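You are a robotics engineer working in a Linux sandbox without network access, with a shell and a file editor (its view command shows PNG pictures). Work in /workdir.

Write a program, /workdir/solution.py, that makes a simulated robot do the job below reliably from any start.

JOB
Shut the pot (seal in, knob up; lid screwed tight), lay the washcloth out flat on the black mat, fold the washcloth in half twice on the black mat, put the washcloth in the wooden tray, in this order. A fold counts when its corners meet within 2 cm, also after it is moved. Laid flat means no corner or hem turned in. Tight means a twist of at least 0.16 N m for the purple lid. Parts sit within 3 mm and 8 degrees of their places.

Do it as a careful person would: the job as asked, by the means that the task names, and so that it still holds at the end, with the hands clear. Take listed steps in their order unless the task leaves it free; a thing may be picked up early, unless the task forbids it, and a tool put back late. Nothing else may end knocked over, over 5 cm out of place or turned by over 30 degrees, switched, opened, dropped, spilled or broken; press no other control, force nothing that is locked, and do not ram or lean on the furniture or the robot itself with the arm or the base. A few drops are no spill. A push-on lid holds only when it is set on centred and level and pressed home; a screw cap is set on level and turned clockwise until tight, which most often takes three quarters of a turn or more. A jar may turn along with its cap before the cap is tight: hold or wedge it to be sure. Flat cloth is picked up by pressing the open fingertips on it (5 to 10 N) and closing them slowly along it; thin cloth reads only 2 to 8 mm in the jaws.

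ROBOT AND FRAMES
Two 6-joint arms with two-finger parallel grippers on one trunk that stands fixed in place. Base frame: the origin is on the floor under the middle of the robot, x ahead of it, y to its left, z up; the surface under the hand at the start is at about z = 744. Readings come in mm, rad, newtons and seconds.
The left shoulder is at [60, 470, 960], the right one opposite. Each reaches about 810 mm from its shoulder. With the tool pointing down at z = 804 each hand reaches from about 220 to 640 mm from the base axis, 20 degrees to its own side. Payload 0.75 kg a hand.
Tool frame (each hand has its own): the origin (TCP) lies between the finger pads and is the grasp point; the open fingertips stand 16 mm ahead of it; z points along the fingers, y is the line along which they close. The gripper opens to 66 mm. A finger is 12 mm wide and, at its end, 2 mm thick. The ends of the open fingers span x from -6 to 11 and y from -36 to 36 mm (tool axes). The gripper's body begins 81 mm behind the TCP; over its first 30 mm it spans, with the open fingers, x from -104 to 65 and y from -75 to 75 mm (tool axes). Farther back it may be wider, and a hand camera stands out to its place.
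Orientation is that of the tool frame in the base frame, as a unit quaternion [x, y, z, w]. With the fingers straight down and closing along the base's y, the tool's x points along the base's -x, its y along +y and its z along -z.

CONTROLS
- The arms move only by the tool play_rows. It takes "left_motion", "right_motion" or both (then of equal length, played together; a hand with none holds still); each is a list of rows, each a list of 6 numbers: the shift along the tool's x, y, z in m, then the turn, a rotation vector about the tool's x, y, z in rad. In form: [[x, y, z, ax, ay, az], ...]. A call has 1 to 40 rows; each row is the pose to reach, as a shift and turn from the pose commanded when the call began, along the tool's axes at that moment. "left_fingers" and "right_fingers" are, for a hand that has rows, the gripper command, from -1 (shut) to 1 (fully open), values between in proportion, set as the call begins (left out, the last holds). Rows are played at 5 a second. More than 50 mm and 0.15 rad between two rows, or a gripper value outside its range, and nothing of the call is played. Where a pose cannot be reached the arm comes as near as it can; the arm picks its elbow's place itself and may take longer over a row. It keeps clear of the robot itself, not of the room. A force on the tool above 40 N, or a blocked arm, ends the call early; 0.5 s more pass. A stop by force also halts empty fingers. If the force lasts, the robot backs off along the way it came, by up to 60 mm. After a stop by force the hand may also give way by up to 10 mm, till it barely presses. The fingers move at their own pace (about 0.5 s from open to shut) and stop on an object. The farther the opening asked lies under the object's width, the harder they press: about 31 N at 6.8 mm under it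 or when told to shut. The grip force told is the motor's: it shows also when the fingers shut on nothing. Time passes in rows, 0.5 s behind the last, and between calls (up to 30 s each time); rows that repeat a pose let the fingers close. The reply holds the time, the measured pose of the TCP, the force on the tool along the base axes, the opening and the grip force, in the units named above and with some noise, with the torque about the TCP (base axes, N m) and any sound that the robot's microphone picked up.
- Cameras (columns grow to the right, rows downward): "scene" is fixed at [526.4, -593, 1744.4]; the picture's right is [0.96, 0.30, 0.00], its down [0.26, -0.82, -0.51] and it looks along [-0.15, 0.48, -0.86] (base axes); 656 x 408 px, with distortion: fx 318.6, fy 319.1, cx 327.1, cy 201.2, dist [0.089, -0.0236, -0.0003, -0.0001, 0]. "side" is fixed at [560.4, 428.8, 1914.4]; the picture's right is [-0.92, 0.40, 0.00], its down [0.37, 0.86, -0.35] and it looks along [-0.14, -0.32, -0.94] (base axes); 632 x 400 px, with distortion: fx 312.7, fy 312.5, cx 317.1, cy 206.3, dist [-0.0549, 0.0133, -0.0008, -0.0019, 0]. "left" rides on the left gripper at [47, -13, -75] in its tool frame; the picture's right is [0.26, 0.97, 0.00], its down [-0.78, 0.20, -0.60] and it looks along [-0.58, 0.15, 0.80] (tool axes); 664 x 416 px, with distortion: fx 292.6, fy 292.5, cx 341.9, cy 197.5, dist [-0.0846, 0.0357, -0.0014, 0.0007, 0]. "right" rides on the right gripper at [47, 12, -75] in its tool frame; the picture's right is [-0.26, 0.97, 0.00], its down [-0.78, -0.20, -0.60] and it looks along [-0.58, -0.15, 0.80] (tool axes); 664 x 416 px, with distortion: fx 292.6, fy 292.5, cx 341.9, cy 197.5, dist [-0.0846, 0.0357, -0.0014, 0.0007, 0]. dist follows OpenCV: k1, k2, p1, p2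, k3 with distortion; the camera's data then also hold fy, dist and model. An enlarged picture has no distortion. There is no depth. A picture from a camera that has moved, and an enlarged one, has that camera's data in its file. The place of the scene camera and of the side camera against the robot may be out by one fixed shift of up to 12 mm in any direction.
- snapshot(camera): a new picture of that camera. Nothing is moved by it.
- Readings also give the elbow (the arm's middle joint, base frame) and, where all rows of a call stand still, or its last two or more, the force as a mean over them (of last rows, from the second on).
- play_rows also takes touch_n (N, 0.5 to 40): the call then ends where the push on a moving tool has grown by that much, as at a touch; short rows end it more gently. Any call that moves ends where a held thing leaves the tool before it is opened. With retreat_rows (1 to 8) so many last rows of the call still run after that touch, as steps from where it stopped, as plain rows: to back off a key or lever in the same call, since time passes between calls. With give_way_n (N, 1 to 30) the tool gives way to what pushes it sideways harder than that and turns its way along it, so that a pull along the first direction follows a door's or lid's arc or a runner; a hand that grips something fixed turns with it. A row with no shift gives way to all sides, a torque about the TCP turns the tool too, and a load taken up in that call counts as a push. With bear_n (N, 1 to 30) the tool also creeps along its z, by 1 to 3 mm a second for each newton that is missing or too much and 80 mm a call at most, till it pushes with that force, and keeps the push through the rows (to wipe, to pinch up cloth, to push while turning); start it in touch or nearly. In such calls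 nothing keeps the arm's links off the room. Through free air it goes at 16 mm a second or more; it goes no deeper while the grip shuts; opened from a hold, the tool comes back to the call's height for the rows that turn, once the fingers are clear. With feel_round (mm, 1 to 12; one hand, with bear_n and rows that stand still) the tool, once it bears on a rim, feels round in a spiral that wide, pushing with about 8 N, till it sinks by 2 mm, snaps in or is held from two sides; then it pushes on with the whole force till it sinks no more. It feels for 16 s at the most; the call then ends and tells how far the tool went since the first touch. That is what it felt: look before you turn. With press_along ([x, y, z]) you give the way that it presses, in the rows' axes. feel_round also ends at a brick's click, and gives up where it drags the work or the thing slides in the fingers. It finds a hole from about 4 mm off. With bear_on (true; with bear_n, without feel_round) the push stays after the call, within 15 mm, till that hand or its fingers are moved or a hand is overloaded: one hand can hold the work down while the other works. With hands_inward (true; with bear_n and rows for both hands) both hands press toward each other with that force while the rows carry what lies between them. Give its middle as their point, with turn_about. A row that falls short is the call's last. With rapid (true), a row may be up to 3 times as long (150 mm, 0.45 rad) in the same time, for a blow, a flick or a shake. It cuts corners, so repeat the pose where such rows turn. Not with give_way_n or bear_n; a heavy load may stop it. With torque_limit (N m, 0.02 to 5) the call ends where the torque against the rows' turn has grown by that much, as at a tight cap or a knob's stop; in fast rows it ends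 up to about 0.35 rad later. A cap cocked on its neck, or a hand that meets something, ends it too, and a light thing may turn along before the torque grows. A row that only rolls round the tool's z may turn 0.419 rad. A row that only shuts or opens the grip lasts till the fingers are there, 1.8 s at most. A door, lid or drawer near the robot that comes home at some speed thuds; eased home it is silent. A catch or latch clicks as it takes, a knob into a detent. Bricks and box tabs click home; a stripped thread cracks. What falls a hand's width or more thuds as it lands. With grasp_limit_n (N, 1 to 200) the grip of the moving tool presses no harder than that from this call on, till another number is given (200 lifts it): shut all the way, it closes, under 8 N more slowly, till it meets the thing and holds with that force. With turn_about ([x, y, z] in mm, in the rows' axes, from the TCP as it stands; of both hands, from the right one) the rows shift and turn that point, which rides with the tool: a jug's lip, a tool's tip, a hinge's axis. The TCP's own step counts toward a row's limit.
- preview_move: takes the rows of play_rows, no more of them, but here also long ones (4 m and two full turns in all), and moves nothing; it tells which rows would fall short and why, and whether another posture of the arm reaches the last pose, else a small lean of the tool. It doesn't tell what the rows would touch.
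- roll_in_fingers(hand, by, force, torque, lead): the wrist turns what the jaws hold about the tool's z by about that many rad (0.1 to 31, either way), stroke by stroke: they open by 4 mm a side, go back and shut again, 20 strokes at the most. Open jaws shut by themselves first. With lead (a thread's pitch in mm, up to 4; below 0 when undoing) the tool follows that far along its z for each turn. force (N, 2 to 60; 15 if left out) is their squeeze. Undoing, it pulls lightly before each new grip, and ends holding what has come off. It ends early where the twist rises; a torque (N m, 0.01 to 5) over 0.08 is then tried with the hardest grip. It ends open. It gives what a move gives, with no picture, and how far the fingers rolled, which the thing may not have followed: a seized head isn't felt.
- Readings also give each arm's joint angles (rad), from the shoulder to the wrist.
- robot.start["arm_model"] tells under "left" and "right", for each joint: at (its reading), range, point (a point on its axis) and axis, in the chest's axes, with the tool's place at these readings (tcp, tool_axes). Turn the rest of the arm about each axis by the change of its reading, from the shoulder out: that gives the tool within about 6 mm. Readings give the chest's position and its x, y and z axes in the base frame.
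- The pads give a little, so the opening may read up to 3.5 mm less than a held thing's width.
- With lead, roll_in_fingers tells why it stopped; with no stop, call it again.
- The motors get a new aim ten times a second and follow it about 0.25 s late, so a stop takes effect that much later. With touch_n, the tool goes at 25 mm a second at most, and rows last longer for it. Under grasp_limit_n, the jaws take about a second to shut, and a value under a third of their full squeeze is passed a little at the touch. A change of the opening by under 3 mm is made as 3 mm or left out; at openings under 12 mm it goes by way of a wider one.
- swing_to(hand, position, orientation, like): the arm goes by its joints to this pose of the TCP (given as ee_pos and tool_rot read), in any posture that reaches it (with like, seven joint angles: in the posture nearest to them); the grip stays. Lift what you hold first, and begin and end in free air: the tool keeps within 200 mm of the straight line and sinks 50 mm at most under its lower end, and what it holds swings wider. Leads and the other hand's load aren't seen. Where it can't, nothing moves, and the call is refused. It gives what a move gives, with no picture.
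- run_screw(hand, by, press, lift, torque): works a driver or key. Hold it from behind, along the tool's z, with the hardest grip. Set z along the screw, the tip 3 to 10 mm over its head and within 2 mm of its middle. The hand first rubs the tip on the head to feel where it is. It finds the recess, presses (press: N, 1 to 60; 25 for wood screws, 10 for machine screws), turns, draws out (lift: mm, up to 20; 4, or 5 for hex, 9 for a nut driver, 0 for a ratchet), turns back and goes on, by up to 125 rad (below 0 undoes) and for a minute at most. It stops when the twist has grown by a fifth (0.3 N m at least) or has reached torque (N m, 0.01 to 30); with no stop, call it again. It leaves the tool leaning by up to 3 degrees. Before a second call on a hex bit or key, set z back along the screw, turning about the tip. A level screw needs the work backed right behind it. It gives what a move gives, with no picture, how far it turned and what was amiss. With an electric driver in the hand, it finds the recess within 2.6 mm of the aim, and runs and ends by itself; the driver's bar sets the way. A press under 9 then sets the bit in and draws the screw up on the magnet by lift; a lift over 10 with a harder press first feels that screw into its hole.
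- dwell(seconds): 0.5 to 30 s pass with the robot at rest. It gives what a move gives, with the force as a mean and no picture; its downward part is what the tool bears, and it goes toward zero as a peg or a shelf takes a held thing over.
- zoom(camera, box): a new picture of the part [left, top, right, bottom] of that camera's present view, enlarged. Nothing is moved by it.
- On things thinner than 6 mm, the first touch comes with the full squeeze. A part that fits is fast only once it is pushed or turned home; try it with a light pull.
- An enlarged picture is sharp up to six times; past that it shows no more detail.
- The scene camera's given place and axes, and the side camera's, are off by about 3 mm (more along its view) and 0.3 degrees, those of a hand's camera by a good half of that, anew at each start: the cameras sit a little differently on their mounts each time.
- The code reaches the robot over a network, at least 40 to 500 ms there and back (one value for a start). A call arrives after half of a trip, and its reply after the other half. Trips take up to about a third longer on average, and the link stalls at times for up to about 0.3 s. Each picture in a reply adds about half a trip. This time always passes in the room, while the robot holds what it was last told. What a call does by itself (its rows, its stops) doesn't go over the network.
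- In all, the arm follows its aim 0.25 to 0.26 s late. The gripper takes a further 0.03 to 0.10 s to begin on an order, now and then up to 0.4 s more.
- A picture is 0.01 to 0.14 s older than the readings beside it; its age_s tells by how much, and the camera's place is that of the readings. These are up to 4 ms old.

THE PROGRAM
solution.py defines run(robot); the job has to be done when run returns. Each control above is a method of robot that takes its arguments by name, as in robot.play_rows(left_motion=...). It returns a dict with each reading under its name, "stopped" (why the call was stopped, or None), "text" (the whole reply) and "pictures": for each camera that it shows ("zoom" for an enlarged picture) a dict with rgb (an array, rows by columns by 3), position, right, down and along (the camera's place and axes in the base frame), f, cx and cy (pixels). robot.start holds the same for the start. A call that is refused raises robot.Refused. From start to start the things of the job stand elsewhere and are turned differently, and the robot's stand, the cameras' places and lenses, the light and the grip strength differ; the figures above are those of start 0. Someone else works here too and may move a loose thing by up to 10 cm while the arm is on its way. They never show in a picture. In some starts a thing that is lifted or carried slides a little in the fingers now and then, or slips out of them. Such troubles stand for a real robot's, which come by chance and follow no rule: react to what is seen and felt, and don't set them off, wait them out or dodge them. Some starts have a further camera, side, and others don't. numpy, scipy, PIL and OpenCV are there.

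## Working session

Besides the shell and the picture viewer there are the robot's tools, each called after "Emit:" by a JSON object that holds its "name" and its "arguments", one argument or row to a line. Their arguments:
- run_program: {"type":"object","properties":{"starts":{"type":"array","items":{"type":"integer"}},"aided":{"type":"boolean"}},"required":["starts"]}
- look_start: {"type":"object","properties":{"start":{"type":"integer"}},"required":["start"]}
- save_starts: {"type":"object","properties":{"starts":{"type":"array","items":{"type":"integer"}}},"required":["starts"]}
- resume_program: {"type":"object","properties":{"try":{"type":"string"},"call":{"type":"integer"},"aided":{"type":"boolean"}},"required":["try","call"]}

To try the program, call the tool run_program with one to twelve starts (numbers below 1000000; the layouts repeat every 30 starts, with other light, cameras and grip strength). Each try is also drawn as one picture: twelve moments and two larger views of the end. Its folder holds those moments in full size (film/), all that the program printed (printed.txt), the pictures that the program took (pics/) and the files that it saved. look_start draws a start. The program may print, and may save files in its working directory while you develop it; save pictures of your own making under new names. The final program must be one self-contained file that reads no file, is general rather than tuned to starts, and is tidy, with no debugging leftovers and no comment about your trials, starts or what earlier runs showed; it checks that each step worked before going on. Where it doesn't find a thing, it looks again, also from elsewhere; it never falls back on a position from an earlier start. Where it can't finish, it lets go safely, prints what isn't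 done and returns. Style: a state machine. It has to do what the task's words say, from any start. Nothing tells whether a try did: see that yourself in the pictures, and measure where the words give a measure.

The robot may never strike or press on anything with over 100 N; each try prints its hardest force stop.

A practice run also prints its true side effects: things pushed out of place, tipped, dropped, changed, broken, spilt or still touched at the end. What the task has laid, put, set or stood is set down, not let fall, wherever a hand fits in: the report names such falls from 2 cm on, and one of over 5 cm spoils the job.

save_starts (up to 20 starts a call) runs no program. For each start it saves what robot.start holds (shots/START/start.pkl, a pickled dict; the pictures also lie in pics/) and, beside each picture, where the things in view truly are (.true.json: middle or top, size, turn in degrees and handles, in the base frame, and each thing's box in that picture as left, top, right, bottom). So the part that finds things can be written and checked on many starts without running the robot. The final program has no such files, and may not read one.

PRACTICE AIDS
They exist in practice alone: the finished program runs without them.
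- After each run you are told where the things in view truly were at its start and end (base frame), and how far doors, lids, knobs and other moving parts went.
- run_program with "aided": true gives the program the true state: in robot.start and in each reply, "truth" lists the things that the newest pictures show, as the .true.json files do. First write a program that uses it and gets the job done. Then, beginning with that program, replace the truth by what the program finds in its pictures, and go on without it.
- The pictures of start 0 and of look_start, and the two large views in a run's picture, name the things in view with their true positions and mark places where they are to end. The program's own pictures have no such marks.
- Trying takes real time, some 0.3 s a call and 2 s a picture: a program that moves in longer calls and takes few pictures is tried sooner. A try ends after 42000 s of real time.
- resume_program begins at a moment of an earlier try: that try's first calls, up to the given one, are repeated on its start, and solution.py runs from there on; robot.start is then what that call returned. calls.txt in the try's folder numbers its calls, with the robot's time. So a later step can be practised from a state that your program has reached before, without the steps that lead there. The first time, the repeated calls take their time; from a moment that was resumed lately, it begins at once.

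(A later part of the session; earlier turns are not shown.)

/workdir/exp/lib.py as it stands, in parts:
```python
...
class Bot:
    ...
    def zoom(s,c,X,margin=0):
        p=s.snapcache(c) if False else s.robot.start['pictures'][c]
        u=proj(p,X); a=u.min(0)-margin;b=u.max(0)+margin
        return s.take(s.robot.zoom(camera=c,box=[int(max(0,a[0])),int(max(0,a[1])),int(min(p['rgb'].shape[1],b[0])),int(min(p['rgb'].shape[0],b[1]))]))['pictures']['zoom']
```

```bash
cd /workdir && ls runs/187_start114 runs/187_start114/pics | head -70; cut -c1-220 runs/187_start114/calls.txt | sed -n 30,170p
```

```text
runs/187_start114:
calls.txt
film
film.png
pics
printed.txt
solution.py

runs/187_start114/pics:
000_left.json
000_left.png
000_right.json
000_right.png
000_scene.json
000_scene.png
000_side.json
000_side.png
002_left.json
002_left.png
003_right.json
003_right.png
006_left.json
006_left.png
007_right.json
007_right.png
009_left.json
009_left.png
010_right.json
010_right.png
013_left.json
013_left.png
014_right.json
014_right.png
016_left.json
016_left.png
017_right.json
017_right.png
020_left.json
020_left.png
021_right.json
021_right.png
023_scene.json
023_scene.png
025_left.json
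025_left.png
028_zoom.json
028_zoom.png
030_zoom.json
030_zoom.png
037_zoom.json
037_zoom.png
038_zoom.json
038_zoom.png
054_zoom.json
054_zoom.png
069_zoom.json
069_zoom.png
088_zoom.json
088_zoom.png
103_zoom.json
103_zoom.png
114_zoom.json
114_zoom.png
115_zoom.json
115_zoom.png
117_left.json
117_left.png
119_left.json
119_left.png
122_zoom.json
30 42.4 s play_rows
31 42.6 s zoom
32 43.0 s zoom
33 45.6 s play_rows
34 46.9 s play_rows
35 48.3 s play_rows
36 49.6 s play_rows
37 51.0 s play_rows
38 52.3 s play_rows
39 53.7 s play_rows
40 55.0 s play_rows
41 56.5 s play_rows
42 58.1 s play_rows
43 59.6 s play_rows
44 61.6 s play_rows
45 61.8 s zoom
46 63.4 s play_rows
47 64.8 s play_rows
48 66.5 s play_rows
49 67.9 s play_rows
50 69.2 s play_rows
51 70.6 s play_rows
52 71.9 s play_rows
53 73.5 s play_rows
54 74.6 s play_rows
55 76.1 s play_rows
56 78.5 s play_rows
57 78.7 s zoom
58 83.1 s play_rows
59 84.7 s play_rows
60 86.2 s play_rows
61 87.6 s play_rows
62 88.9 s play_rows
63 90.2 s play_rows
64 91.6 s play_rows
65 92.9 s play_rows
66 94.3 s play_rows
67 95.6 s play_rows
68 97.2 s play_rows
69 98.5 s play_rows
70 100.1 s play_rows
71 104.4 s play_rows
72 104.7 s zoom
73 106.2 s play_rows
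74 107.6 s play_rows
75 109.3 s play_rows
76 110.7 s play_rows
77 112.0 s play_rows
78 113.4 s play_rows
79 114.7 s play_rows
80 116.3 s play_rows
81 117.4 s play_rows
82 119.0 s play_rows
83 121.3 s play_rows
84 121.5 s zoom
85 123.5 s play_rows
86 125.1 s play_rows
87 126.4 s play_rows
88 128.0 s play_rows
89 129.5 s play_rows
90 130.8 s play_rows
91 132.4 s play_rows
92 134.3 s play_rows
93 134.6 s zoom
94 135.7 s zoom
95 138.2 s play_rows
96 138.5 s snapshot
97 141.2 s play_rows
98 141.5 s snapshot
99 145.4 s play_rows
100 145.6 s zoom
101 147.2 s play_rows
102 148.6 s play_rows
103 150.3 s play_rows
104 151.7 s play_rows
105 153.0 s play_rows
106 154.3 s play_rows
107 155.9 s play_rows
108 157.0 s play_rows
109 158.6 s play_rows
110 160.9 s play_rows
111 161.2 s zoom
112 165.5 s play_rows
113 167.1 s play_rows
114 168.6 s play_rows
115 170.2 s play_rows
116 171.5 s play_rows
117 172.9 s play_rows
118 174.2 s play_rows
119 175.6 s play_rows
120 176.9 s play_rows
121 178.2 s play_rows
122 179.6 s play_rows
123 181.1 s play_rows
124 182.5 s play_rows
125 184.0 s play_rows
126 188.4 s play_rows
127 188.6 s zoom
128 190.2 s play_rows
129 191.6 s play_rows
130 193.3 s play_rows
131 194.7 s play_rows
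132 196.0 s play_rows
133 197.3 s play_rows
134 198.7 s play_rows
135 200.2 s play_rows
136 201.4 s play_rows
137 202.9 s play_rows
138 205.3 s play_rows
139 205.5 s zoom
140 207.5 s play_rows
141 209.1 s play_rows
142 210.6 s play_rows
143 211.9 s play_rows
144 213.3 s play_rows
145 214.8 s play_rows
146 216.2 s play_rows
147 217.5 s play_rows
148 218.9 s play_rows
149 220.4 s play_rows
150 221.8 s play_rows
151 223.3 s play_rows
152 225.3 s play_rows
153 225.5 s zoom
154 227.1 s play_rows
155 228.4 s play_rows
156 230.2 s play_rows
157 231.5 s play_rows
158 232.9 s play_rows
159 234.2 s play_rows
160 235.8 s play_rows
161 236.9 s play_rows
162 238.4 s play_rows
163 240.0 s play_rows
164 241.3 s play_rows
165 242.9 s play_rows
166 244.7 s play_rows
```

```bash
cd /workdir && cat src/55_pot.py src/50_rounds.py
```

```text
class PotWork:
    """Finds, carries and fits the pot's parts with the left hand."""

    TRAVEL_Z = TABLE_Z + 105
    # Where to look, from the mat's middle.
    SEARCH = ((-110, 330), (-200, 290), (-110, 520), (-110, 140), (90, 330), (90, 520), (90, 140), (-200, 420), (-110, -40))
    # From the TCP to where the camera sees the pot past a held part.
    ASIDE = np.array([28.0, 72.0, 0.0])
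    KNOB_WIDTH, KNOB_HEIGHT, SEAL_DEPTH = 12.4, 12.0, 6.0
    LID_WIDTH, LID_DEPTH, THREAD_PITCH = 55.0, 5.0, 4.0
    SPREAD, TIGHT, FIRM_PRESS, HARD_PRESS = 38.0, 0.2, 22.0, 32.5
    # The pot is to stand this far from the walls, and at most this much nearer to the robot than the mat's middle.
    ROOM_TO_TURN, NEAREST = 110.0, 205.0

    def __init__(self, rig, mat):
        self.rig, self.mat, self.arm = rig, mat, rig.left
        self.overviews = []
        self.pot = None
        self.taken_from = None

    def travel(self, pose, opening=None):
        """Up, across above everything on the table, and down to pose."""
        high = [end.shifted(max(0.0, self.TRAVEL_Z - end.tip[2]) * UP) for end in (self.arm.pose, pose)]
        return self.rig.move({self.arm: [high[0], halfway(self.arm, *high), high[1], pose]}, rest=2,
                             openings=None if opening is None else {self.arm: opening})

    def search(self):
        """Pictures of the table: first those at hand, then new ones."""
        yield from self.overviews[::-1][:3]
        for place in self.SEARCH:
            self.rig.move({self.arm: [lifted(self.arm, 860), watch_pose(self.arm, self.mat.place(place), 400)]},
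                          speed=200, rest=2, openings={self.arm: FULL_OPENING})
            self.overviews.append(self.rig.look(self.arm.name))
            yield self.overviews[-1]

    def sightings(self, part):
        """Places where the part seems to stand: first the clear ones, then the faint ones."""
        plan, tried = Plan(self.mat.place([30, 280]), [300, 380], 2), []
        for least in (0.45, 0.3, 0.2):
            for picture in self.search() if least == 0.45 else self.overviews[-len(self.SEARCH):]:
                foot = part.spot(picture, plan, least, tried)
                log("spot", part.name, foot)  # DEV
                if foot is not None:
                    tried.append(foot)
                    yield foot, picture

    def grip_axes(self, part, foot, picture=None):
        """The hand's axes that keep it clear of the walls, and the fingers clear of what the picture shows; None if none do."""
        around = np.array([[x, side * (part.radius + y), 0.0]
                           for x in (-12, 0, 12) for y in range(6, 46, 4) for side in (-1, 1)])
        for tilt in (0.0, -0.15, -0.3, -0.45):
            choices = []
            for change in np.arange(-2.4, 2.41, 0.1):
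                yaw, cost = self.arm.azimuth(foot) + change, 0.3 * abs(change)
                if picture is not None:
                    colour = picture.sample(picture.project(foot + around @ tool_axes(yaw).T)[None])
                    cost += 4 * (~(is_table(colour) | (colour[..., 2] < -0.3) & ~is_purple(colour))).mean()
                if self.arm.reaches(Pose.with_tip(foot, tool_axes(yaw, tilt))):
                    choices.append((cost, yaw))
            if choices:
                log("grip yaw", np.degrees(min(choices)[1]), "tilt", tilt, "cost", min(choices)[0])  # DEV
                return tool_axes(min(choices)[1], tilt)
        return None

    def measure(self, part, foot, **options):
        self.close_up = self.rig.look_at(self.arm.name, part.box(foot, 14))
        return part.measure(self.close_up, foot, **options)

    def hover(self, part, known=None):
        """Brings the open hand over the part, trying a known place first; returns the part's exact place."""
        for foot, picture in chain([] if known is None else [(known, None)], self.sightings(part)):
            above = foot + (part.height + 30) * UP
            if length(self.arm.pose.tip - above) > 12 or self.arm.opening < FULL_OPENING - 5:
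                axes = self.grip_axes(part, foot, picture)
                if axes is None:
                    continue
                self.travel(Pose.with_tip(above, axes), FULL_OPENING)
            foot = self.measure(part, at_height(foot, TABLE_Z), rise=2.0)
            if foot is not None:
                return foot
        raise Trouble(f"the {part.name} was not found within reach")

    def grasp(self, foot, axes, clear_height, grip_height, width):
        """Shuts the fingers on a round thing at grip_height over its foot; returns the foot in the tool frame."""
        arm, rig = self.arm, self.rig
        grip = Pose.with_tip(foot + grip_height * UP, axes)
        above = grip.shifted((clear_height - grip_height + 6) * UP)
        rig.move({arm: [halfway(arm, arm.pose, above.shifted(20 * UP)), above.shifted(20 * UP), above]},
                 speed=100, rest=2, openings={arm: width + 18})
        if rig.settle(arm, grip, 2.0, speed=50) or arm.pose.p[2] - grip.p[2] > 4:
            raise Trouble("the fingers came down on something")
        rig.shut([arm])
        log("   shut", arm.opening)  # DEV
        if abs(arm.opening + 1.5 - width) > 4:
            raise Trouble("the fingers did not close on the part")
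        return arm.pose.R.T @ (foot - arm.pose.p)

    def pick(self, part, grip_height, width):
        held = self.grasp(self.hover(part), self.arm.pose.R, part.height, grip_height, width)
        self.taken_from = self.arm.pose
        return held

    def let_go(self, opening=FULL_OPENING):
        self.rig.ease([self.arm])
        self.rig.still([self.arm], 2, {self.arm: opening})
        self.rig.move({self.arm: self.arm.pose.shifted(42 * UP)}, speed=80, rest=1)
        self.taken_from = None

    def put_back(self):
        """Sets a part that is still in the fingers down where it was taken."""
        if self.taken_from is not None and self.arm.opening > 6:
            self.travel(self.taken_from.shifted(25 * UP))
            self.rig.move({self.arm: self.taken_from}, speed=30, rest=1, touching=True)
        self.let_go(min(FULL_OPENING, self.arm.opening + 12))

    def bring(self, part, held):
        """Carries the held part to just over the pot; returns the pose in which its foot is level with the rim."""
        arm, rig = self.arm, self.rig
        start = arm.pose.R
        for change in sorted(np.arange(-2.4, 2.41, 0.1), key=abs):
            axes = turn((arm.azimuth(self.pot) + change - bearing(-start[:, 0])) * UP) @ start
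            over = Pose(self.pot + (POT.height + 22) * UP - axes @ held, axes)
            aside = over.shifted(-at_height(axes @ self.ASIDE, 0.0))
            if arm.reaches(over.shifted(-40 * UP)) and arm.reaches(aside):
                break
        else:
            raise Trouble("the pot is out of reach")
        if self.travel(aside):
            raise Trouble(f"the {part.name} did not get to the pot")
        foot = self.measure(part, arm.pose.p + arm.pose.R @ held, reach=6.0, rise=6.0, held=True)
        if foot is None:
            raise Trouble(f"the {part.name} does not sit in the fingers")
        log("held", held, arm.pose.R.T @ (foot - arm.pose.p))  # DEV
        held = arm.pose.R.T @ (foot - arm.pose.p)
        pot = self.measure(POT, self.pot)
        if pot is None:
            raise Trouble("the pot has moved")
        self.pot = pot
        level = Pose(pot + POT.height * UP - axes @ held, axes)
        rig.move({arm: [level.shifted(22 * UP), level.shifted(8 * UP)]}, speed=80, rest=2)
        if rig.settle(arm, level.shifted(3 * UP), speed=40):
            raise Trouble(f"the {part.name} did not get to the pot")
        return level

    def find_open_pot(self):
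        """Looks into the pot; True if the seal is not in it."""
        self.find_pot(POT)
        return POT.coloured(self.close_up, self.pot, is_butter) > POT.coloured(self.close_up, self.pot, is_white)

    def insert_seal(self):
        level = self.bring(SEAL, self.pick(SEAL, 4.5, self.KNOB_WIDTH))
        self.rig.press(self.arm, level, self.FIRM_PRESS)
        self.let_go(24)

    def centre_seal(self, turns):
        """Takes a seal that lies askew on the rim by its knob, from straight over the pot, and presses it in.

        The fingers centre it along the line on which they close, so each try turns that line by a quarter."""
        foot = self.pot + (POT.height - 2) * UP
        choices = [tool_axes(self.arm.azimuth(foot) + wrap((turns + k) * np.pi / 2)) for k in (0, 2, 1, 3)]
        axes = next((axes for axes in choices if self.arm.reaches(Pose(foot, axes))), self.arm.pose.R)
        self.grasp(foot, axes, self.KNOB_HEIGHT + 2, 6.0, self.KNOB_WIDTH)
        self.rig.settle(self.arm, Pose.with_tip(foot + 12 * UP, axes), speed=30)
        self.rig.press(self.arm, Pose.with_tip(foot + 8 * UP, axes), self.FIRM_PRESS)
        self.let_go(24)

    def press_seal(self):
        """Presses on the knob with the shut fingers; returns how much higher it stands than that of a seal that is home."""
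        arm, rig = self.arm, self.rig
        top = self.pot + (POT.height - self.SEAL_DEPTH + self.KNOB_HEIGHT) * UP
        touch = Pose(top - arm.pose.R @ lowest_nip(tilt_of(arm.pose.R)), arm.pose.R)
        rig.move({arm: touch.shifted(18 * UP)}, speed=80, rest=2, openings={arm: 0})
        rig.settle(arm, touch.shifted(12 * UP), 1.8, speed=40)
        rig.press(arm, touch.shifted(1.5 * UP), self.HARD_PRESS)
        rise = arm.pose.p[2] - touch.p[2]
        log("knob rise", rise)  # DEV
        self.let_go(0)
        return rise

    def find_pot(self, part):
        """Brings the hand over the pot, which it first shifts from the table's edge, and from walls that leave no room."""
        self.pot = self.hover(part, self.pot)
        nearest = [self.mat.centre[0] - self.NEAREST, -np.inf]
        shift = at_height(np.clip(self.pot[:2], nearest, self.arm.walls - self.ROOM_TO_TURN) - self.pot[:2], 0.0)
        if length(shift) > 12:
            self.grasp(self.pot, self.arm.pose.R, part.height + 8, 28.0, self.LID_WIDTH - 1)
            start = self.arm.pose
            self.rig.move({self.arm: [start.shifted(4 * UP), start.shifted(shift + 4 * UP), start.shifted(shift)]},
                          speed=50, rest=2)
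            self.let_go()
            self.pot = self.hover(part, self.pot + shift)

    def set_lid_on(self):
        level = self.bring(LID, self.pick(LID, 6.0, self.LID_WIDTH))
        seat = level.shifted(-self.LID_DEPTH * UP)
        self.rig.press(self.arm, seat, 10)
        log("lid rise", self.arm.pose.p[2] - seat.p[2])  # DEV
        if self.arm.pose.p[2] - seat.p[2] > 2.8:
            raise Trouble("the lid did not go over the neck")
        self.let_go()

    def free_rolls(self, tip):
        """The longest run of angles from the arm's own heading, clockwise, at which the hand has room."""
        runs = [[]]
        for change in np.arange(2.4, -2.41, -0.12):
            if self.arm.reaches(Pose.with_tip(tip, tool_axes(self.arm.azimuth(tip) + change))):
                runs[-1].append(change)
            else:
                runs.append([])
        if max(map(len, runs)) < 5:
            raise Trouble("there is no room to turn the lid")
        return max(runs, key=len)

    def turn_lid(self):
        """One clockwise stroke with the spread fingertips on the lid, pressing so that the pot stays.

        Returns how far it turned and whether the lid came tight."""
        arm, rig = self.arm, self.rig
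        self.find_pot(CAPPED_POT)
        top = self.pot + CAPPED_POT.height * UP
        rolls = self.free_rolls(top)
        touch = Pose.with_tip(top, tool_axes(arm.azimuth(top) + rolls[0]))
        above = touch.shifted(25 * UP)
        rig.move({arm: [halfway(arm, arm.pose, above), above]}, openings={arm: self.SPREAD})
        rig.settle(arm, touch.shifted(6 * UP), 1.5, speed=50)
        if rig.press(arm, touch, self.HARD_PRESS):
            raise Trouble("the fingertips did not come to bear on the lid")
        pushed, first = arm.aim, arm.roll(arm.pose)
        path = [Pose(pushed.p - self.THREAD_PITCH * angle / (2 * np.pi) * UP, pushed.R @ turn(angle * UP))
                for angle in rolls[0] - np.array(rolls[1:])]
        z0 = arm.pose.tip[2]  # DEV
        stopped = rig.play({arm: path}, touching=True, torque_limit=self.TIGHT)
        turned = first - arm.roll(arm.pose)
        log("stroke", np.degrees(turned), arm.force, arm.moment * 100, z0, arm.pose.tip - self.pot)  # DEV
        self.pot = at_height(arm.pose.tip, TABLE_Z)
        self.let_go(self.SPREAD)
        return turned, "torque" in (stopped or "")


def edge_field(picture, blur):
    """Each edge's direction as a doubled angle, of length 1 along the edge's ridge."""
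    colour = cv2.GaussianBlur(picture.colour, (0, 0), blur)
    gx, gy = (cv2.Sobel(colour, -1, *order) / 8 for order in ((1, 0), (0, 1)))
    strength = cv2.dilate((gx * gx + gy * gy).sum(axis=2), disc(1.5 * blur + 1)) + (0.02 / (blur + 0.8)) ** 2
    return np.dstack([(gx * gx - gy * gy).sum(axis=2), (2 * gx * gy).sum(axis=2)]) / strength[..., None]


class Round:
    """A round thing, known by the colour of its face and by level circles (radius, height over its foot)."""

    RING = at_height(heading(np.linspace(0, 2 * np.pi, 60, endpoint=False)).T, 0.0)

    def __init__(self, name, circles, face_height, has_colour):
        self.name, self.circles, self.face_height, self.has_colour = name, circles, face_height, has_colour
        self.radius, self.height = circles[0]

    def box(self, foot, margin):
        return np.concatenate([foot + self.RING * (self.radius + margin) + z * UP for z in (0, self.height)])

    def fit(self, picture, foot, reach, step, rise=0.0):
        """The foot within reach, and within rise in height, at which the circles lie best on edges; how well they do."""
        sight = foot + self.height * UP - picture.pose.p
        field = edge_field(picture, max(0.6, 0.8 * step * picture.focal[0] / length(sight)))
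        shifts = np.arange(-reach, reach + 0.01, step)
        x, y, z = np.meshgrid(shifts, shifts, np.arange(-rise, rise + 0.01, 2 * step))
        feet = foot + np.column_stack([x.ravel(), y.ravel(), 0 * z.ravel()]) + z.reshape(-1, 1) * sight / sight[2]
        score = -0.01 * np.abs(z.ravel())
        for radius, height in self.circles:
            circle = radius * self.RING + height * UP
            pixels = picture.project(foot + circle)
            nx, ny = across(unit(np.roll(pixels, 1, axis=0) - np.roll(pixels, -1, axis=0))).T
            found = np.nan_to_num(picture.sample(picture.project(feet[:, None] + circle), field))
            score += (found[..., 0] * (nx * nx - ny * ny) + found[..., 1] * 2 * nx * ny).mean(axis=1) / len(self.circles)
        return feet[np.argmax(score)], float(score.max())

    def coloured(self, picture, foot, has_colour=None):
        """The share of the face that has the thing's colour, or another."""
        face = foot + self.face_height * UP + np.array([9, 12, 15])[:, None, None] * self.RING
        return float((has_colour or self.has_colour)(picture.sample(picture.project(face))).mean())

    def measure(self, picture, foot, reach=14.0, rise=0.0, held=False):
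        """The foot's exact place in a close picture; None if the thing is not near there."""
        foot = self.fit(picture, foot, reach, 1.0, rise)[0]
        foot, score = self.fit(picture, foot, 1.5, 0.25, 2.0)
        log("measure", self.name, foot, round(score, 2), round(self.coloured(picture, foot), 2))  # DEV
        dump_round(self, picture, foot)  # DEV
        if held:
            return foot if score > 0.22 else None
        return foot if score > 0.4 and score + self.coloured(picture, foot) > 0.9 else None

    def spot(self, picture, plan, least, elsewhere):
        """The foot's place in a picture from afar, but for those ruled out; None if nothing there fits at least so well."""
        face = self.has_colour(plan.draw(picture, TABLE_Z + self.face_height)).astype(np.float32)
        inner, outer = (cv2.blur(face, (int(size / plan.step),) * 2) for size in (28, 90))
        likeness = inner - outer
        best, best_score = None, least
        for _ in range(16):
            cell = np.unravel_index(np.argmax(likeness), likeness.shape)
            if likeness[cell] < 0.25:
                break
            likeness[np.linalg.norm(plan.xy - plan.xy[cell], axis=2) < 35] = 0
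            foot = self.fit(picture, at_height(plan.xy[cell], TABLE_Z), 15.0, 1.5)[0]
            foot, score = self.fit(picture, foot, 1.5, 0.5)
            _DEV.setdefault('spots', []).append((foot, score, self.coloured(picture, foot)))  # DEV
            if (score > best_score and self.coloured(picture, foot) > 0.6
                    and all(length(foot - place) > 25 for place in elsewhere)):
                best, best_score = foot, score
        return best


def is_white(colour):
    return (np.abs(colour[..., 0] + 0.42) < 0.21) & (np.abs(colour[..., 1]) < 0.12) & (colour[..., 2] > -0.75)


def is_purple(colour):
    return colour[..., 1] < -0.17


def is_butter(colour):
    return (np.abs(colour[..., 0] + 0.9) < 0.27) & (np.abs(colour[..., 1] - 0.08) < 0.12)


SEAL = Round("seal", ((20.6, 2.0),), 2.0, is_white)
LID = Round("lid", ((26.9, 21.0),), 21.0, is_purple)
POT = Round("pot", ((24.3, 52.0), (21.0, 50.5)), 43.0, lambda colour: is_white(colour) | is_butter(colour))
CAPPED_POT = Round("capped pot", ((26.9, 66.0),), 66.0, is_purple)
```

```bash
cd /workdir && python3 -c "
import cv2,glob,numpy as np
fs=sorted(glob.glob('runs/187_start114/pics/*zoom.png'))
ims=[cv2.putText(cv2.resize(cv2.imread(f),(332,208)),f[-12:-9],(5,20),0,.6,(0,0,255),2) for f in fs]
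while len(ims)%4: ims.append(ims[0]*0)
cv2.imwrite('viz/a.png',np.vstack([np.hstack(ims[i:i+4]) for i in range(0,len(ims),4)]))
print(len(fs))"; ./mk 'peek=1,checkpoints=1,halt_at=("find_cloth",)'
```

```text
15
```

View /workdir/viz/a.png

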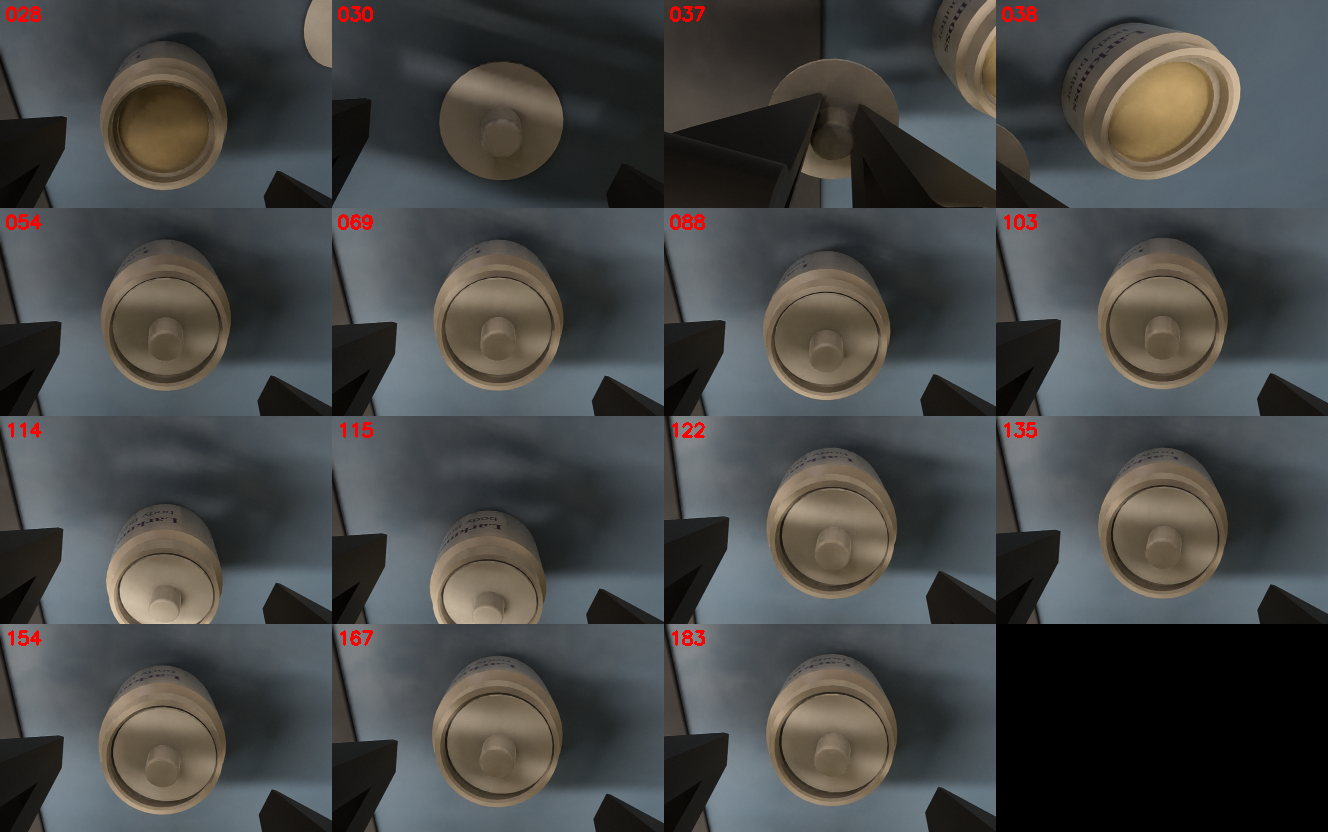

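Emit:
{"name": "run_program", "arguments": {
  "starts": [114],
  "aided": true
}}

```text
start 114: the program ran to its end; ended at 187 s after 111 calls; force stops 0; side effects: none; picture: runs/188_start114/film.png
truly, at the start (base frame, mm): body butter pot middle [332.0, 393.0, 766.0], turned -32.0 degrees; white seal middle [302.0, 480.0, 746.0], turned 97.0 degrees; purple lid middle [416.0, 602.0, 750.0], turned 58.0 degrees; washcloth middle [567.0, 470.0, 764.0], its own corners [[575.0, 477.0, 741.0], [606.0, 374.0, 748.0], [503.0, 510.0, 741.0], [573.0, 600.0, 745.0]], 23% lying open; black mat top [490.0, 100.0, 744.0], turned -90.0 degrees; cloth tray top [522.0, -302.0, 746.0], turned -96.0 degrees; wooden tray middle [522.0, -302.0, 754.0], turned -96.0 degrees
truly, at the end (base frame, mm): body butter pot middle [408.0, 388.0, 766.0], turned -48.0 degrees; white seal middle [407.0, 388.0, 792.0], turned 68.0 degrees; purple lid middle [408.0, 388.0, 793.0], turned -74.0 degrees; washcloth middle [567.0, 470.0, 764.0], its own corners [[575.0, 477.0, 741.0], [606.0, 374.0, 748.0], [503.0, 510.0, 741.0], [573.0, 600.0, 745.0]], 23% lying open; black mat top [490.0, 100.0, 744.0], turned -90.0 degrees; cloth tray top [522.0, -302.0, 746.0], turned -96.0 degrees; wooden tray middle [522.0, -302.0, 754.0], turned -96.0 degrees
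```

```bash
cd /workdir && grep -v calibrate runs/188_start114/log.txt | cut -c1-170 | sed -n 1,75p; cat tools/potsum.sh
```

```text
[0 0s] STATE survey 1
[0 0s] mat [494.5 108.1] -0.15 off [4.5 8.1 0. ]
[20 24s] walls [305. 646.]
[20 24s] STATE look_into_pot 1
[20 24s]   T  pot [332.0, 393.0, 766.0] yaw -32.0 tilt 0 [740.0, 792.0]
[20 24s]   T seal [302.0, 480.0, 746.0] yaw 97.0 tilt 0 [740.0, 752.0]
[20 24s]   T  lid [416.0, 602.0, 750.0] yaw 58.0 tilt 0 [740.0, 761.0]
[22 26s] spot pot [333.7 405.  740. ]
[22 26s] grip yaw -24.81 tilt 0.0 cost 0.26
[24 30s] measure pot [327.  413.5 740. ] 0.09 0.0
[26 33s] spot pot [415.7 398.5 740. ]
[26 33s] grip yaw -11.36 tilt 0.0 cost 0.07
[28 37s] measure pot [416. 399. 740.] 0.65 1.0
[28 37s] STATE insert_seal 1
[29 39s] checkpoint 029_insert_seal
[29 39s] spot seal [306.2 490.5 740. ]
[29 39s] grip yaw 4.78 tilt 0.0 cost 0.0
[31 44s] measure seal [307.6 491.4 739. ] 0.83 0.92
[33 47s]    settle [-0.1  0.   0. ] [-0.1 -0.  -0.3]
[34 49s]    shut 11.2
[36 52s] measure seal [428.6 325.9 811.2] 0.42 0.39
[36 52s] held [ 0.7 -0.2 20.5] [ 0.8 -0.  20. ]
[37 52s] measure pot [415.5 399.  740. ] 0.62 1.0
[39 57s]    settle [0.8 1.1 0.5] [-0.  -0.4  0.1]
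[40 58s]    settle [-0.8 -0.4  1. ] [0.  0.3 0.3]
[41 59s]    settle [ 0.2 -0.3 -0.6] [ 0.1 -0.2  0.1]
[42 61s]    press touch [0.2 0.4 7.5] [ 0.1  0.9 -0.3]
[43 62s]    press 8.8 [ 1.7 -0.1 14. ] [ 0.2  0.7 -0.3]
[44 64s]    press 13.21 [ 1.6 -0.4 16.2] [-0.   0.5 -0.7]
[45 65s]    press 16.41 [ 2.2 -0.4 15.9] [-0.3  0.3 -2.7]
[46 66s]    press 19.75 [ 2.5 -0.6 16.1] [-0.8  0.1 -3.9]
[47 68s]    press 23.0 [ 4.9 -0.5 18.9] [-0.7  0.3 -4.9]
[48 69s]    press 24.69 [ 4.8 -0.8 20. ] [-0.8  0.4 -5.1]
[51 74s] STATE look_into_pot 2
[51 74s]   T  pot [410.0, 389.0, 766.0] yaw -32.0 tilt 0 [740.0, 792.0]
[51 74s]   T seal [410.0, 389.0, 792.0] yaw 84.0 tilt 0 [786.0, 799.0]
[51 74s]   T  lid [416.0, 602.0, 750.0] yaw 58.0 tilt 0 [740.0, 761.0]
[51 74s] grip yaw -11.29 tilt 0.0 cost 0.0
[53 76s] measure pot [415.7 399.2 740. ] 0.59 1.0
[53 76s] STATE press_seal 1
[53 76s]   T  pot [410.0, 389.0, 766.0] yaw -32.0 tilt 0 [740.0, 792.0]
[53 76s]   T seal [410.0, 389.0, 792.0] yaw 84.0 tilt 0 [786.0, 799.0]
[53 76s]   T  lid [416.0, 602.0, 750.0] yaw 58.0 tilt 0 [740.0, 761.0]
[55 79s]    settle [-0.4  0.  -0.5] [0.  0.2 0.3]
[56 81s]    press touch [ 0.1  0.6 10.2] [-0.3  0.3  0.2]
[57 82s]    press 13.0 [ 0.9  0.8 19.6] [-0.3  0.4  0. ]
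[58 84s]    press 20.09 [ 2.2  0.9 28.1] [-0.2  0.5  0. ]
[59 85s]    press 22.53 [ 1.   0.6 33.4] [-0.2  0.6 -0.1]
[59 85s] knob rise 1.64
[62 89s] STATE set_lid_on 1
[62 89s]   T  pot [411.0, 388.0, 766.0] yaw -32.0 tilt 0 [740.0, 792.0]
[62 89s]   T seal [410.0, 389.0, 792.0] yaw 84.0 tilt 0 [786.0, 798.0]
[62 89s]   T  lid [416.0, 602.0, 750.0] yaw 58.0 tilt 0 [740.0, 761.0]
[63 90s] checkpoint 063_set_lid_on
[63 90s] grip yaw -11.24 tilt 0.0 cost 0.0
[65 93s] measure pot [416. 399. 740.] 0.64 1.0
[65 93s] spot lid None
[65 93s] spot lid None
[67 96s] spot lid None
[69 98s] spot lid None
[71 102s] spot lid [421.7 613.5 740. ]
[71 102s] grip yaw 21.65 tilt 0.0 cost 0.0
[73 105s] measure lid [422.2 613.7 740. ] 0.8 0.99
[75 109s]    settle [0.7 0.5 0.2] [-0.  -0.2  0.2]
[76 111s]    shut 52.4
[78 114s] measure lid [429.5 325.4 812.4] 0.68 1.0
[78 114s] held [ 0.2  0.4 21.8] [ 0.  -0.3 22.2]
[79 114s] measure pot [415.5 399.  740. ] 0.58 1.0
[81 119s]    settle [ 0.   0.6 -0.3] [ 0.1 -0.2  0.1]
[82 121s]    press touch [ 0.9 -0.9  6.8] [-1.6  0.1  0.1]
[83 122s]    press 4.0 [-0.3 -1.1  9.4] [-1.5 -0.1 -0.1]
[83 122s] lid rise -0.0
[86 126s] STATE turn_lid 1
[86 126s]   T  pot [409.0, 389.0, 766.0] yaw -32.0 tilt 0 [740.0, 792.0]
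[86 126s]   T seal [409.0, 389.0, 792.0] yaw 84.0 tilt 0 [786.0, 798.0]
for d in runs/$1_*; do echo "$(basename $d) $(awk '/STATE insert_seal 1/{f=1} /STATE press_seal/{f=0} f&&/press /' $d/log.txt | sed 's/.*press//' | sed -n '1p;$p' | tr '\n' '|') $(grep -m1 -A2 'STATE press_seal 1' $d/log.txt | grep 'T seal' | sed 's/.*tilt/tilt/') rise $(grep 'knob rise' $d/log.txt | sed 's/.*rise//' | tr '\n' ' ') lid $(grep 'lid rise' $d/log.txt | sed 's/.*rise//' | tr '\n' ' ') strokes $(grep '\] stroke' $d/log.txt | awk '{print $4}' | tr '\n' ' ') $(grep -c TROUBLE $d/log.txt)"; done
```

```bash
cd /workdir && ls runs/188_start114/ runs/188_start114/pics | tr '\n' ' '; python3 -c "
import cv2,glob,numpy as np
fs=['runs/187_start114/pics/054_zoom.png','runs/187_start114/pics/183_zoom.png',sorted(glob.glob('runs/188_start114/pics/*zoom.png'))[5]]
ims=[cv2.resize(cv2.imread(f)[30:400,170:500],None,fx=1.4,fy=1.4) for f in fs]
cv2.imwrite('viz/a.png',np.clip(np.hstack(ims)*1.5,0,255))"
```

```text
runs/188_start114/: calls.txt ck.idx ck_029_insert_seal.pkl ck_063_set_lid_on.pkl d024_pot.jpg d028_pot.jpg d031_seal.jpg d036_seal.jpg d037_pot.jpg d053_pot.jpg d065_pot.jpg d073_lid.jpg d078_lid.jpg d079_pot.jpg d087_capped_pot.jpg d099_capped_pot.jpg d111_capped_pot.jpg film film.png lags.pkl log.txt pics pics.pkl printed.txt solution.py  runs/188_start114/pics: 000_left.json 000_left.png 000_right.json 000_right.png 000_scene.json 000_scene.png 000_side.json 000_side.png 002_left.json 002_left.png 003_right.json 003_right.png 006_left.json 006_left.png 007_right.json 007_right.png 009_left.json 009_left.png 010_right.json 010_right.png 013_left.json 013_left.png 014_right.json 014_right.png 016_left.json 016_left.png 017_right.json 017_right.png 020_left.json 020_left.png 021_right.json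 021_right.png 023_scene.json 023_scene.png 025_left.json 025_left.png 028_zoom.json 028_zoom.png 030_left.json 030_left.png 033_zoom.json 033_zoom.png 037_zoom.json 037_zoom.png 043_zoom.json 043_zoom.png 044_zoom.json 044_zoom.png 064_zoom.json 064_zoom.png 079_zoom.json 079_zoom.png 082_left.json 082_left.png 084_left.json 084_left.png 087_left.json 087_left.png 089_zoom.json 089_zoom.png 096_zoom.json 096_zoom.png 097_zoom.json 097_zoom.png 106_zoom.json 106_zoom.png 122_zoom.json 122_zoom.png 136_zoom.json 136_zoom.png [ WARN:0@0.056] global loadsave.cpp:1063 imwrite_ Unsupported depth image for selected encoder is fallbacked to CV_8U.
```

View /workdir/viz/a.png

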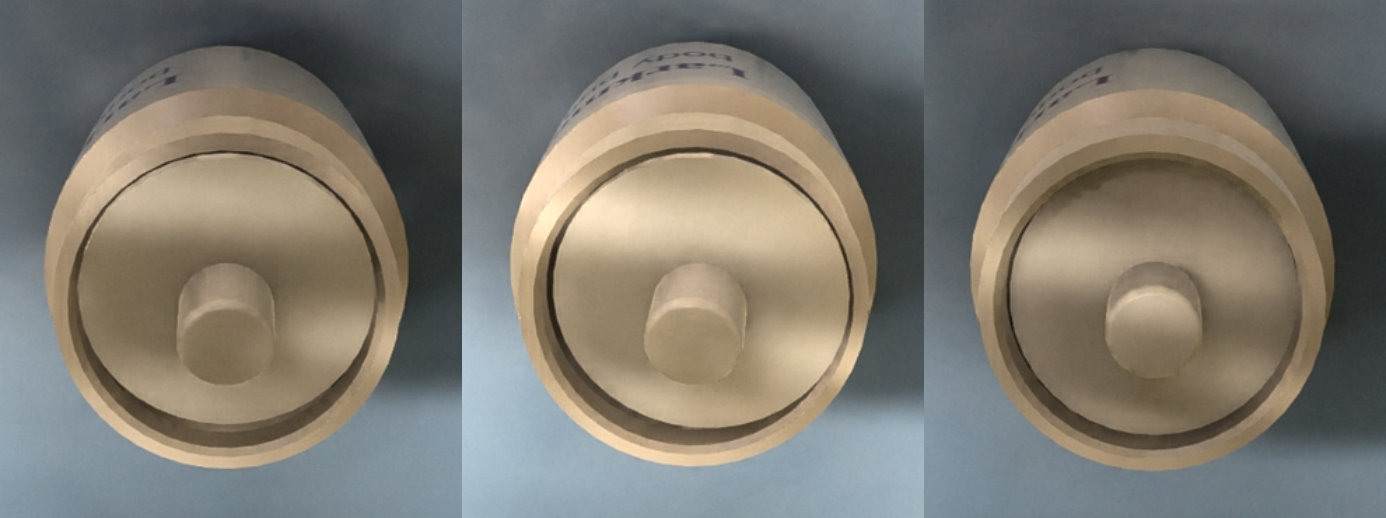

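```bash
cd /workdir; grep -l feel_round -r exp old src_* | head; for r in 179 182 183; do sh tools/potsum.sh $r; done 2>/dev/null | cut -c1-200
```

```text
179_start26  touch [-2.9  1.6  2.6] [-1.4  0.8 -1.3]| 21.22 [ 3.8 -2.1 16.8] [-1.9  1.9 -3.8]| tilt 1 [786.0, 800.0] rise  3.5  3.97  lid  -0.17  strokes 274.66 181.91  1
179_start29  touch [ 0.6 -0.8  2.7] [-1.4  1.1 -0.9]| 28.46 [ 4.2 -3.2 20.7] [-3.   2.5 -5.5]| tilt 0 [786.0, 798.0] rise  1.69  lid  0.31  strokes 274.65 183.02  0
179_start31  touch [0.7 0.  7.1] [-0.8  0.6  0.6]| 20.05 [ 4.8 -2.4 20.1] [-1.   0.8 -1.4]| tilt 3 [788.0, 804.0] rise  1.04  lid  0.59  strokes 274.6 169.73  0
179_start35  touch [0.1 0.7 2.2] [-0.2  0.  -0.1]| 30.31 [ 3.5 -0.9 19.7] [-2.3  0.9 -6. ]| tilt 0 [786.0, 799.0] rise  2.27  lid  -0.41  strokes 274.15 188.78  0
179_start46  touch [-2.4  1.4  4.7] [-1.3  0.  -0.4]| 26.87 [ 4.  -3.3 20. ] [-1.9  0.8 -6.1]| tilt 0 [786.0, 798.0] rise  0.52  lid  -0.02  strokes 147.12 275.12 54.28  0
179_start49  touch [-0.7  1.7  5.8] [-1.   0.5 -1.2]| 14.72 [-0.   0.6 21.2] [-0.7  0.4 -0.5]| tilt 1 [790.0, 803.0] rise  1.51  lid  -0.47  strokes 274.69 190.55  0
179_start52  of base, trunk or arm so far': '40 N'}| of base, trunk or arm so far': '40 N'}| tilt 0 [786.0, 798.0] rise  1.82  lid  0.8  strokes 274.51 182.43  0
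179_start55  touch [ 0.4 -0.4  3.5] [-0.8  0.9 -0.4]| 27.96 [ 3.2 -3.6 20.4] [-5.   0.6 -3.3]| tilt 5 [785.0, 803.0] rise  3.08  lid  1.13  strokes 274.41 181.35  3
179_start56  touch [0.2 0.3 1.5] [-1.   0.8 -1.4]| 17.88 [ 1.4 -0.4 20.6] [-0.7  1.1 -0.9]| tilt 1 [790.0, 804.0] rise  0.23  lid  -1.12  strokes 274.72 180.96  0
179_start82  touch [ 0.3 -0.1  6.2] [-0.7  0.1 -0.5]| 22.52 [ 1.7 -0.7 21.7] [-1.6  0.9 -5.1]| tilt 0 [786.0, 798.0] rise  0.8  lid  -0.41  strokes 274.15 184.33  0
182_start62  touch [1.5 0.8 4. ] [-1.7 -0.  -1.3]| 27.66 [ 5.2  3.2 21.1] [-3.7 -2.  -5.2]| tilt 0 [786.0, 799.0] rise  -1.16  lid  -0.72  strokes 157.28 164.61 139.59  0
182_start63  touch [ 1.2 -0.7  3.3] [-0.9  0.3 -0.9]| 18.18 [ 0.9 -0.9 20.2] [-0.6  0.4 -0.6]| tilt 1 [790.0, 804.0] rise  2.32  lid  0.93  strokes 274.06 179.76  0
182_start65  touch [0.7 0.1 2.6] [-1.7  1.6 -1.8]| 11.43 [ 0.4  0.6 20.4] [-1.4  1.4 -0.4]| tilt 9 [786.0, 805.0] rise  5.58  2.22  lid  -0.21  strokes 274.28 172.1  0
182_start68  touch [0.7 0.3 5.8] [-0.6  0.3 -0.4]| 23.09 [ 5.  -2.5 20.5] [-2.   1.  -5.2]| tilt 0 [786.0, 799.0] rise  1.32  lid  0.23  strokes 274.5 203.21  0
182_start70  touch [ 0.2 -0.3  5.5] [-0.9  0.5 -1. ]| 22.23 [ 2.6 -1.7 21.4] [-2.1  1.4 -5.6]| tilt 0 [786.0, 798.0] rise  -0.1  lid  -0.28  strokes 274.48 218.09  0
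182_start71  touch [-1.  -0.4  5.4] [-1.3  1.  -0.9]| 25.6 [ 3.3 -3.  21.2] [-0.4  0.9 -2.7]| tilt 9 [785.0, 806.0] rise  -1.03  lid  -0.49  strokes 274.64 212.52  1
182_start74  touch [-0.1  0.5  7.5] [-1.  -0.2  0.3]| 26.84 [ 6.2 -2.9 18.5] [-1.9  1.2 -4.9]| tilt 1 [786.0, 799.0] rise  2.35  lid  0.48  strokes 274.44 172.46  1
182_start76  touch [-2.6  1.9  1.1] [-0.4 -0.7 -0. ]| 29.43 [ 2.7 -1.2 20.2] [-3.1  1.  -6.6]| tilt 0 [786.0, 798.0] rise  1.63  lid  -0.21  strokes 275.01 171.32  2
182_start77  touch [ 1.2 -0.1  2.7] [-0.9  0.8 -0.2]| 21.3 [ 3.1 -0.3 21.6] [-0.5  0.8 -0.7]| tilt 1 [790.0, 804.0] rise  2.19  lid  -0.47  strokes 274.14 179.44  1
182_start78  touch [ 0.9 -0.4  1.5] [-1.5  0.1 -0.2]| 28.69 [ 4.3 -0.7 20. ] [-4.4  1.  -6.1]| tilt 0 [786.0, 798.0] rise  1.31  lid  0.14  strokes 274.62 172.75  0
182_start83  touch [ 0.7 -0.1  5.6] [-0.8  1.  -0.2]| 19.77 [ 4.1 -0.8 20.4] [-0.6  0.8 -2.4]| tilt 7 [787.0, 805.0] rise  4.4  3.58  lid  0.75  strokes 274.66 176.04  8
182_start85  touch [-0.6  0.5  3. ] [-1.5  0.5 -0.6]| 19.32 [ 2.5 -0.8 23.8] [-0.7  0.6 -0.6]| tilt 1 [788.0, 802.0] rise  0.62  lid  -0.06  strokes 274.91 272.97 6.86  1
183_start30  touch [0.6 0.  3.4] [-0.3  1.4 -1.1]| 19.55 [ 3.1 -0.8 21. ] [ 0.1  1.5 -0.9]| tilt 1 [790.0, 804.0] rise  2.16  lid  0.14  strokes 274.45 166.75  7
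183_start32  touch [0.9 0.6 2.8] [-0.1  0.3 -1.3]| 27.9 [ 4.6  3.1 21.8] [-1.8 -0.5 -5.6]| tilt 0 [786.0, 798.0] rise  1.22  lid  -0.62  strokes 157.32 157.26 134.17  1
183_start34  touch [ 0.5 -0.6  4.8] [-0.5 -0.1 -0.9]| 22.98 [ 2.8 -1.7 20.8] [-0.9  1.1 -5.4]| tilt 0 [786.0, 799.0] rise  2.06  lid  -0.2  strokes 274.13 165.85  4
183_start36  touch [ 1.  -0.   6.8] [-0.3  0.6  0.2]| 26.02 [ 5.  -3.  18.6] [-2.   1.2 -4.7]| tilt 2 [786.0, 800.0] rise  0.32  lid  1.07  strokes 274.4 188.98  4
183_start37  touch [ 1.2 -0.7  6.3] [ 0.   1.  -0.1]| 22.99 [ 2.6 -0.9 20.7] [-1.9  1.3 -5. ]| tilt 0 [786.0, 798.0] rise  1.07  lid  -0.11  strokes 274.86 194.38  0
183_start39  touch [ 0.5 -0.2  3. ] [-1.   0.5 -1. ]| 18.66 [ 1.  -0.6 22.5] [-0.9  1.  -0.8]| tilt 1 [790.0, 804.0] rise  2.87  lid  4.91  0.34  strokes 274.76 187.61  1
183_start41  touch [-1.4  0.8  2.4] [-0.7  0.7  0.3]| 35.02 [ 4.5 -0.8 19.1] [-3.5  1.2 -7.1]| tilt 0 [786.0, 799.0] rise  1.7  lid  -0.36  strokes 274.29 184.9  1
183_start42  touch [ 1.7 -0.7  3.7] [-1.6  0.1  0.2]| 22.4 [ 2.2 -0.6 20.1] [-3.3  1.4 -5. ]| tilt 0 [786.0, 798.0] rise  0.53  lid  0.45  strokes 273.95 195.53  2
183_start43  touch [-0.2  0.7  4.6] [-1.   0.5 -0.5]| 29.07 [ 5.9 -0.7 21.1] [-1.3  0.4 -5.6]| tilt 0 [786.0, 798.0] rise  0.44  lid  0.26  strokes 274.32 187.46  6
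183_start44  touch [0.3 0.9 5.5] [-0.8  0.4 -0.4]| 28.54 [ 6.1 -1.4 22.1] [-3.4  1.9 -5. ]| tilt 0 [786.0, 798.0] rise  1.92  lid  0.48  strokes 274.21 180.85  0
183_start45  touch [ 1.1 -0.6  3.6] [-1.8  0.5 -0.3]| 22.91 [ 3.9  0.8 21.5] [-0.8  0.8 -3.7]| tilt 10 [786.0, 805.0] rise  4.74  3.82  lid  0.38  strokes 274.13 180.28  0
183_start47  touch [0.8 0.1 4. ] [ 0.   0.  -0.5]| 28.35 [ 6.3 -2.3 20.8] [-1.6  0.4 -5.6]| tilt 0 [786.0, 799.0] rise  0.38  lid  0.54  strokes 273.71 242.05  0
```

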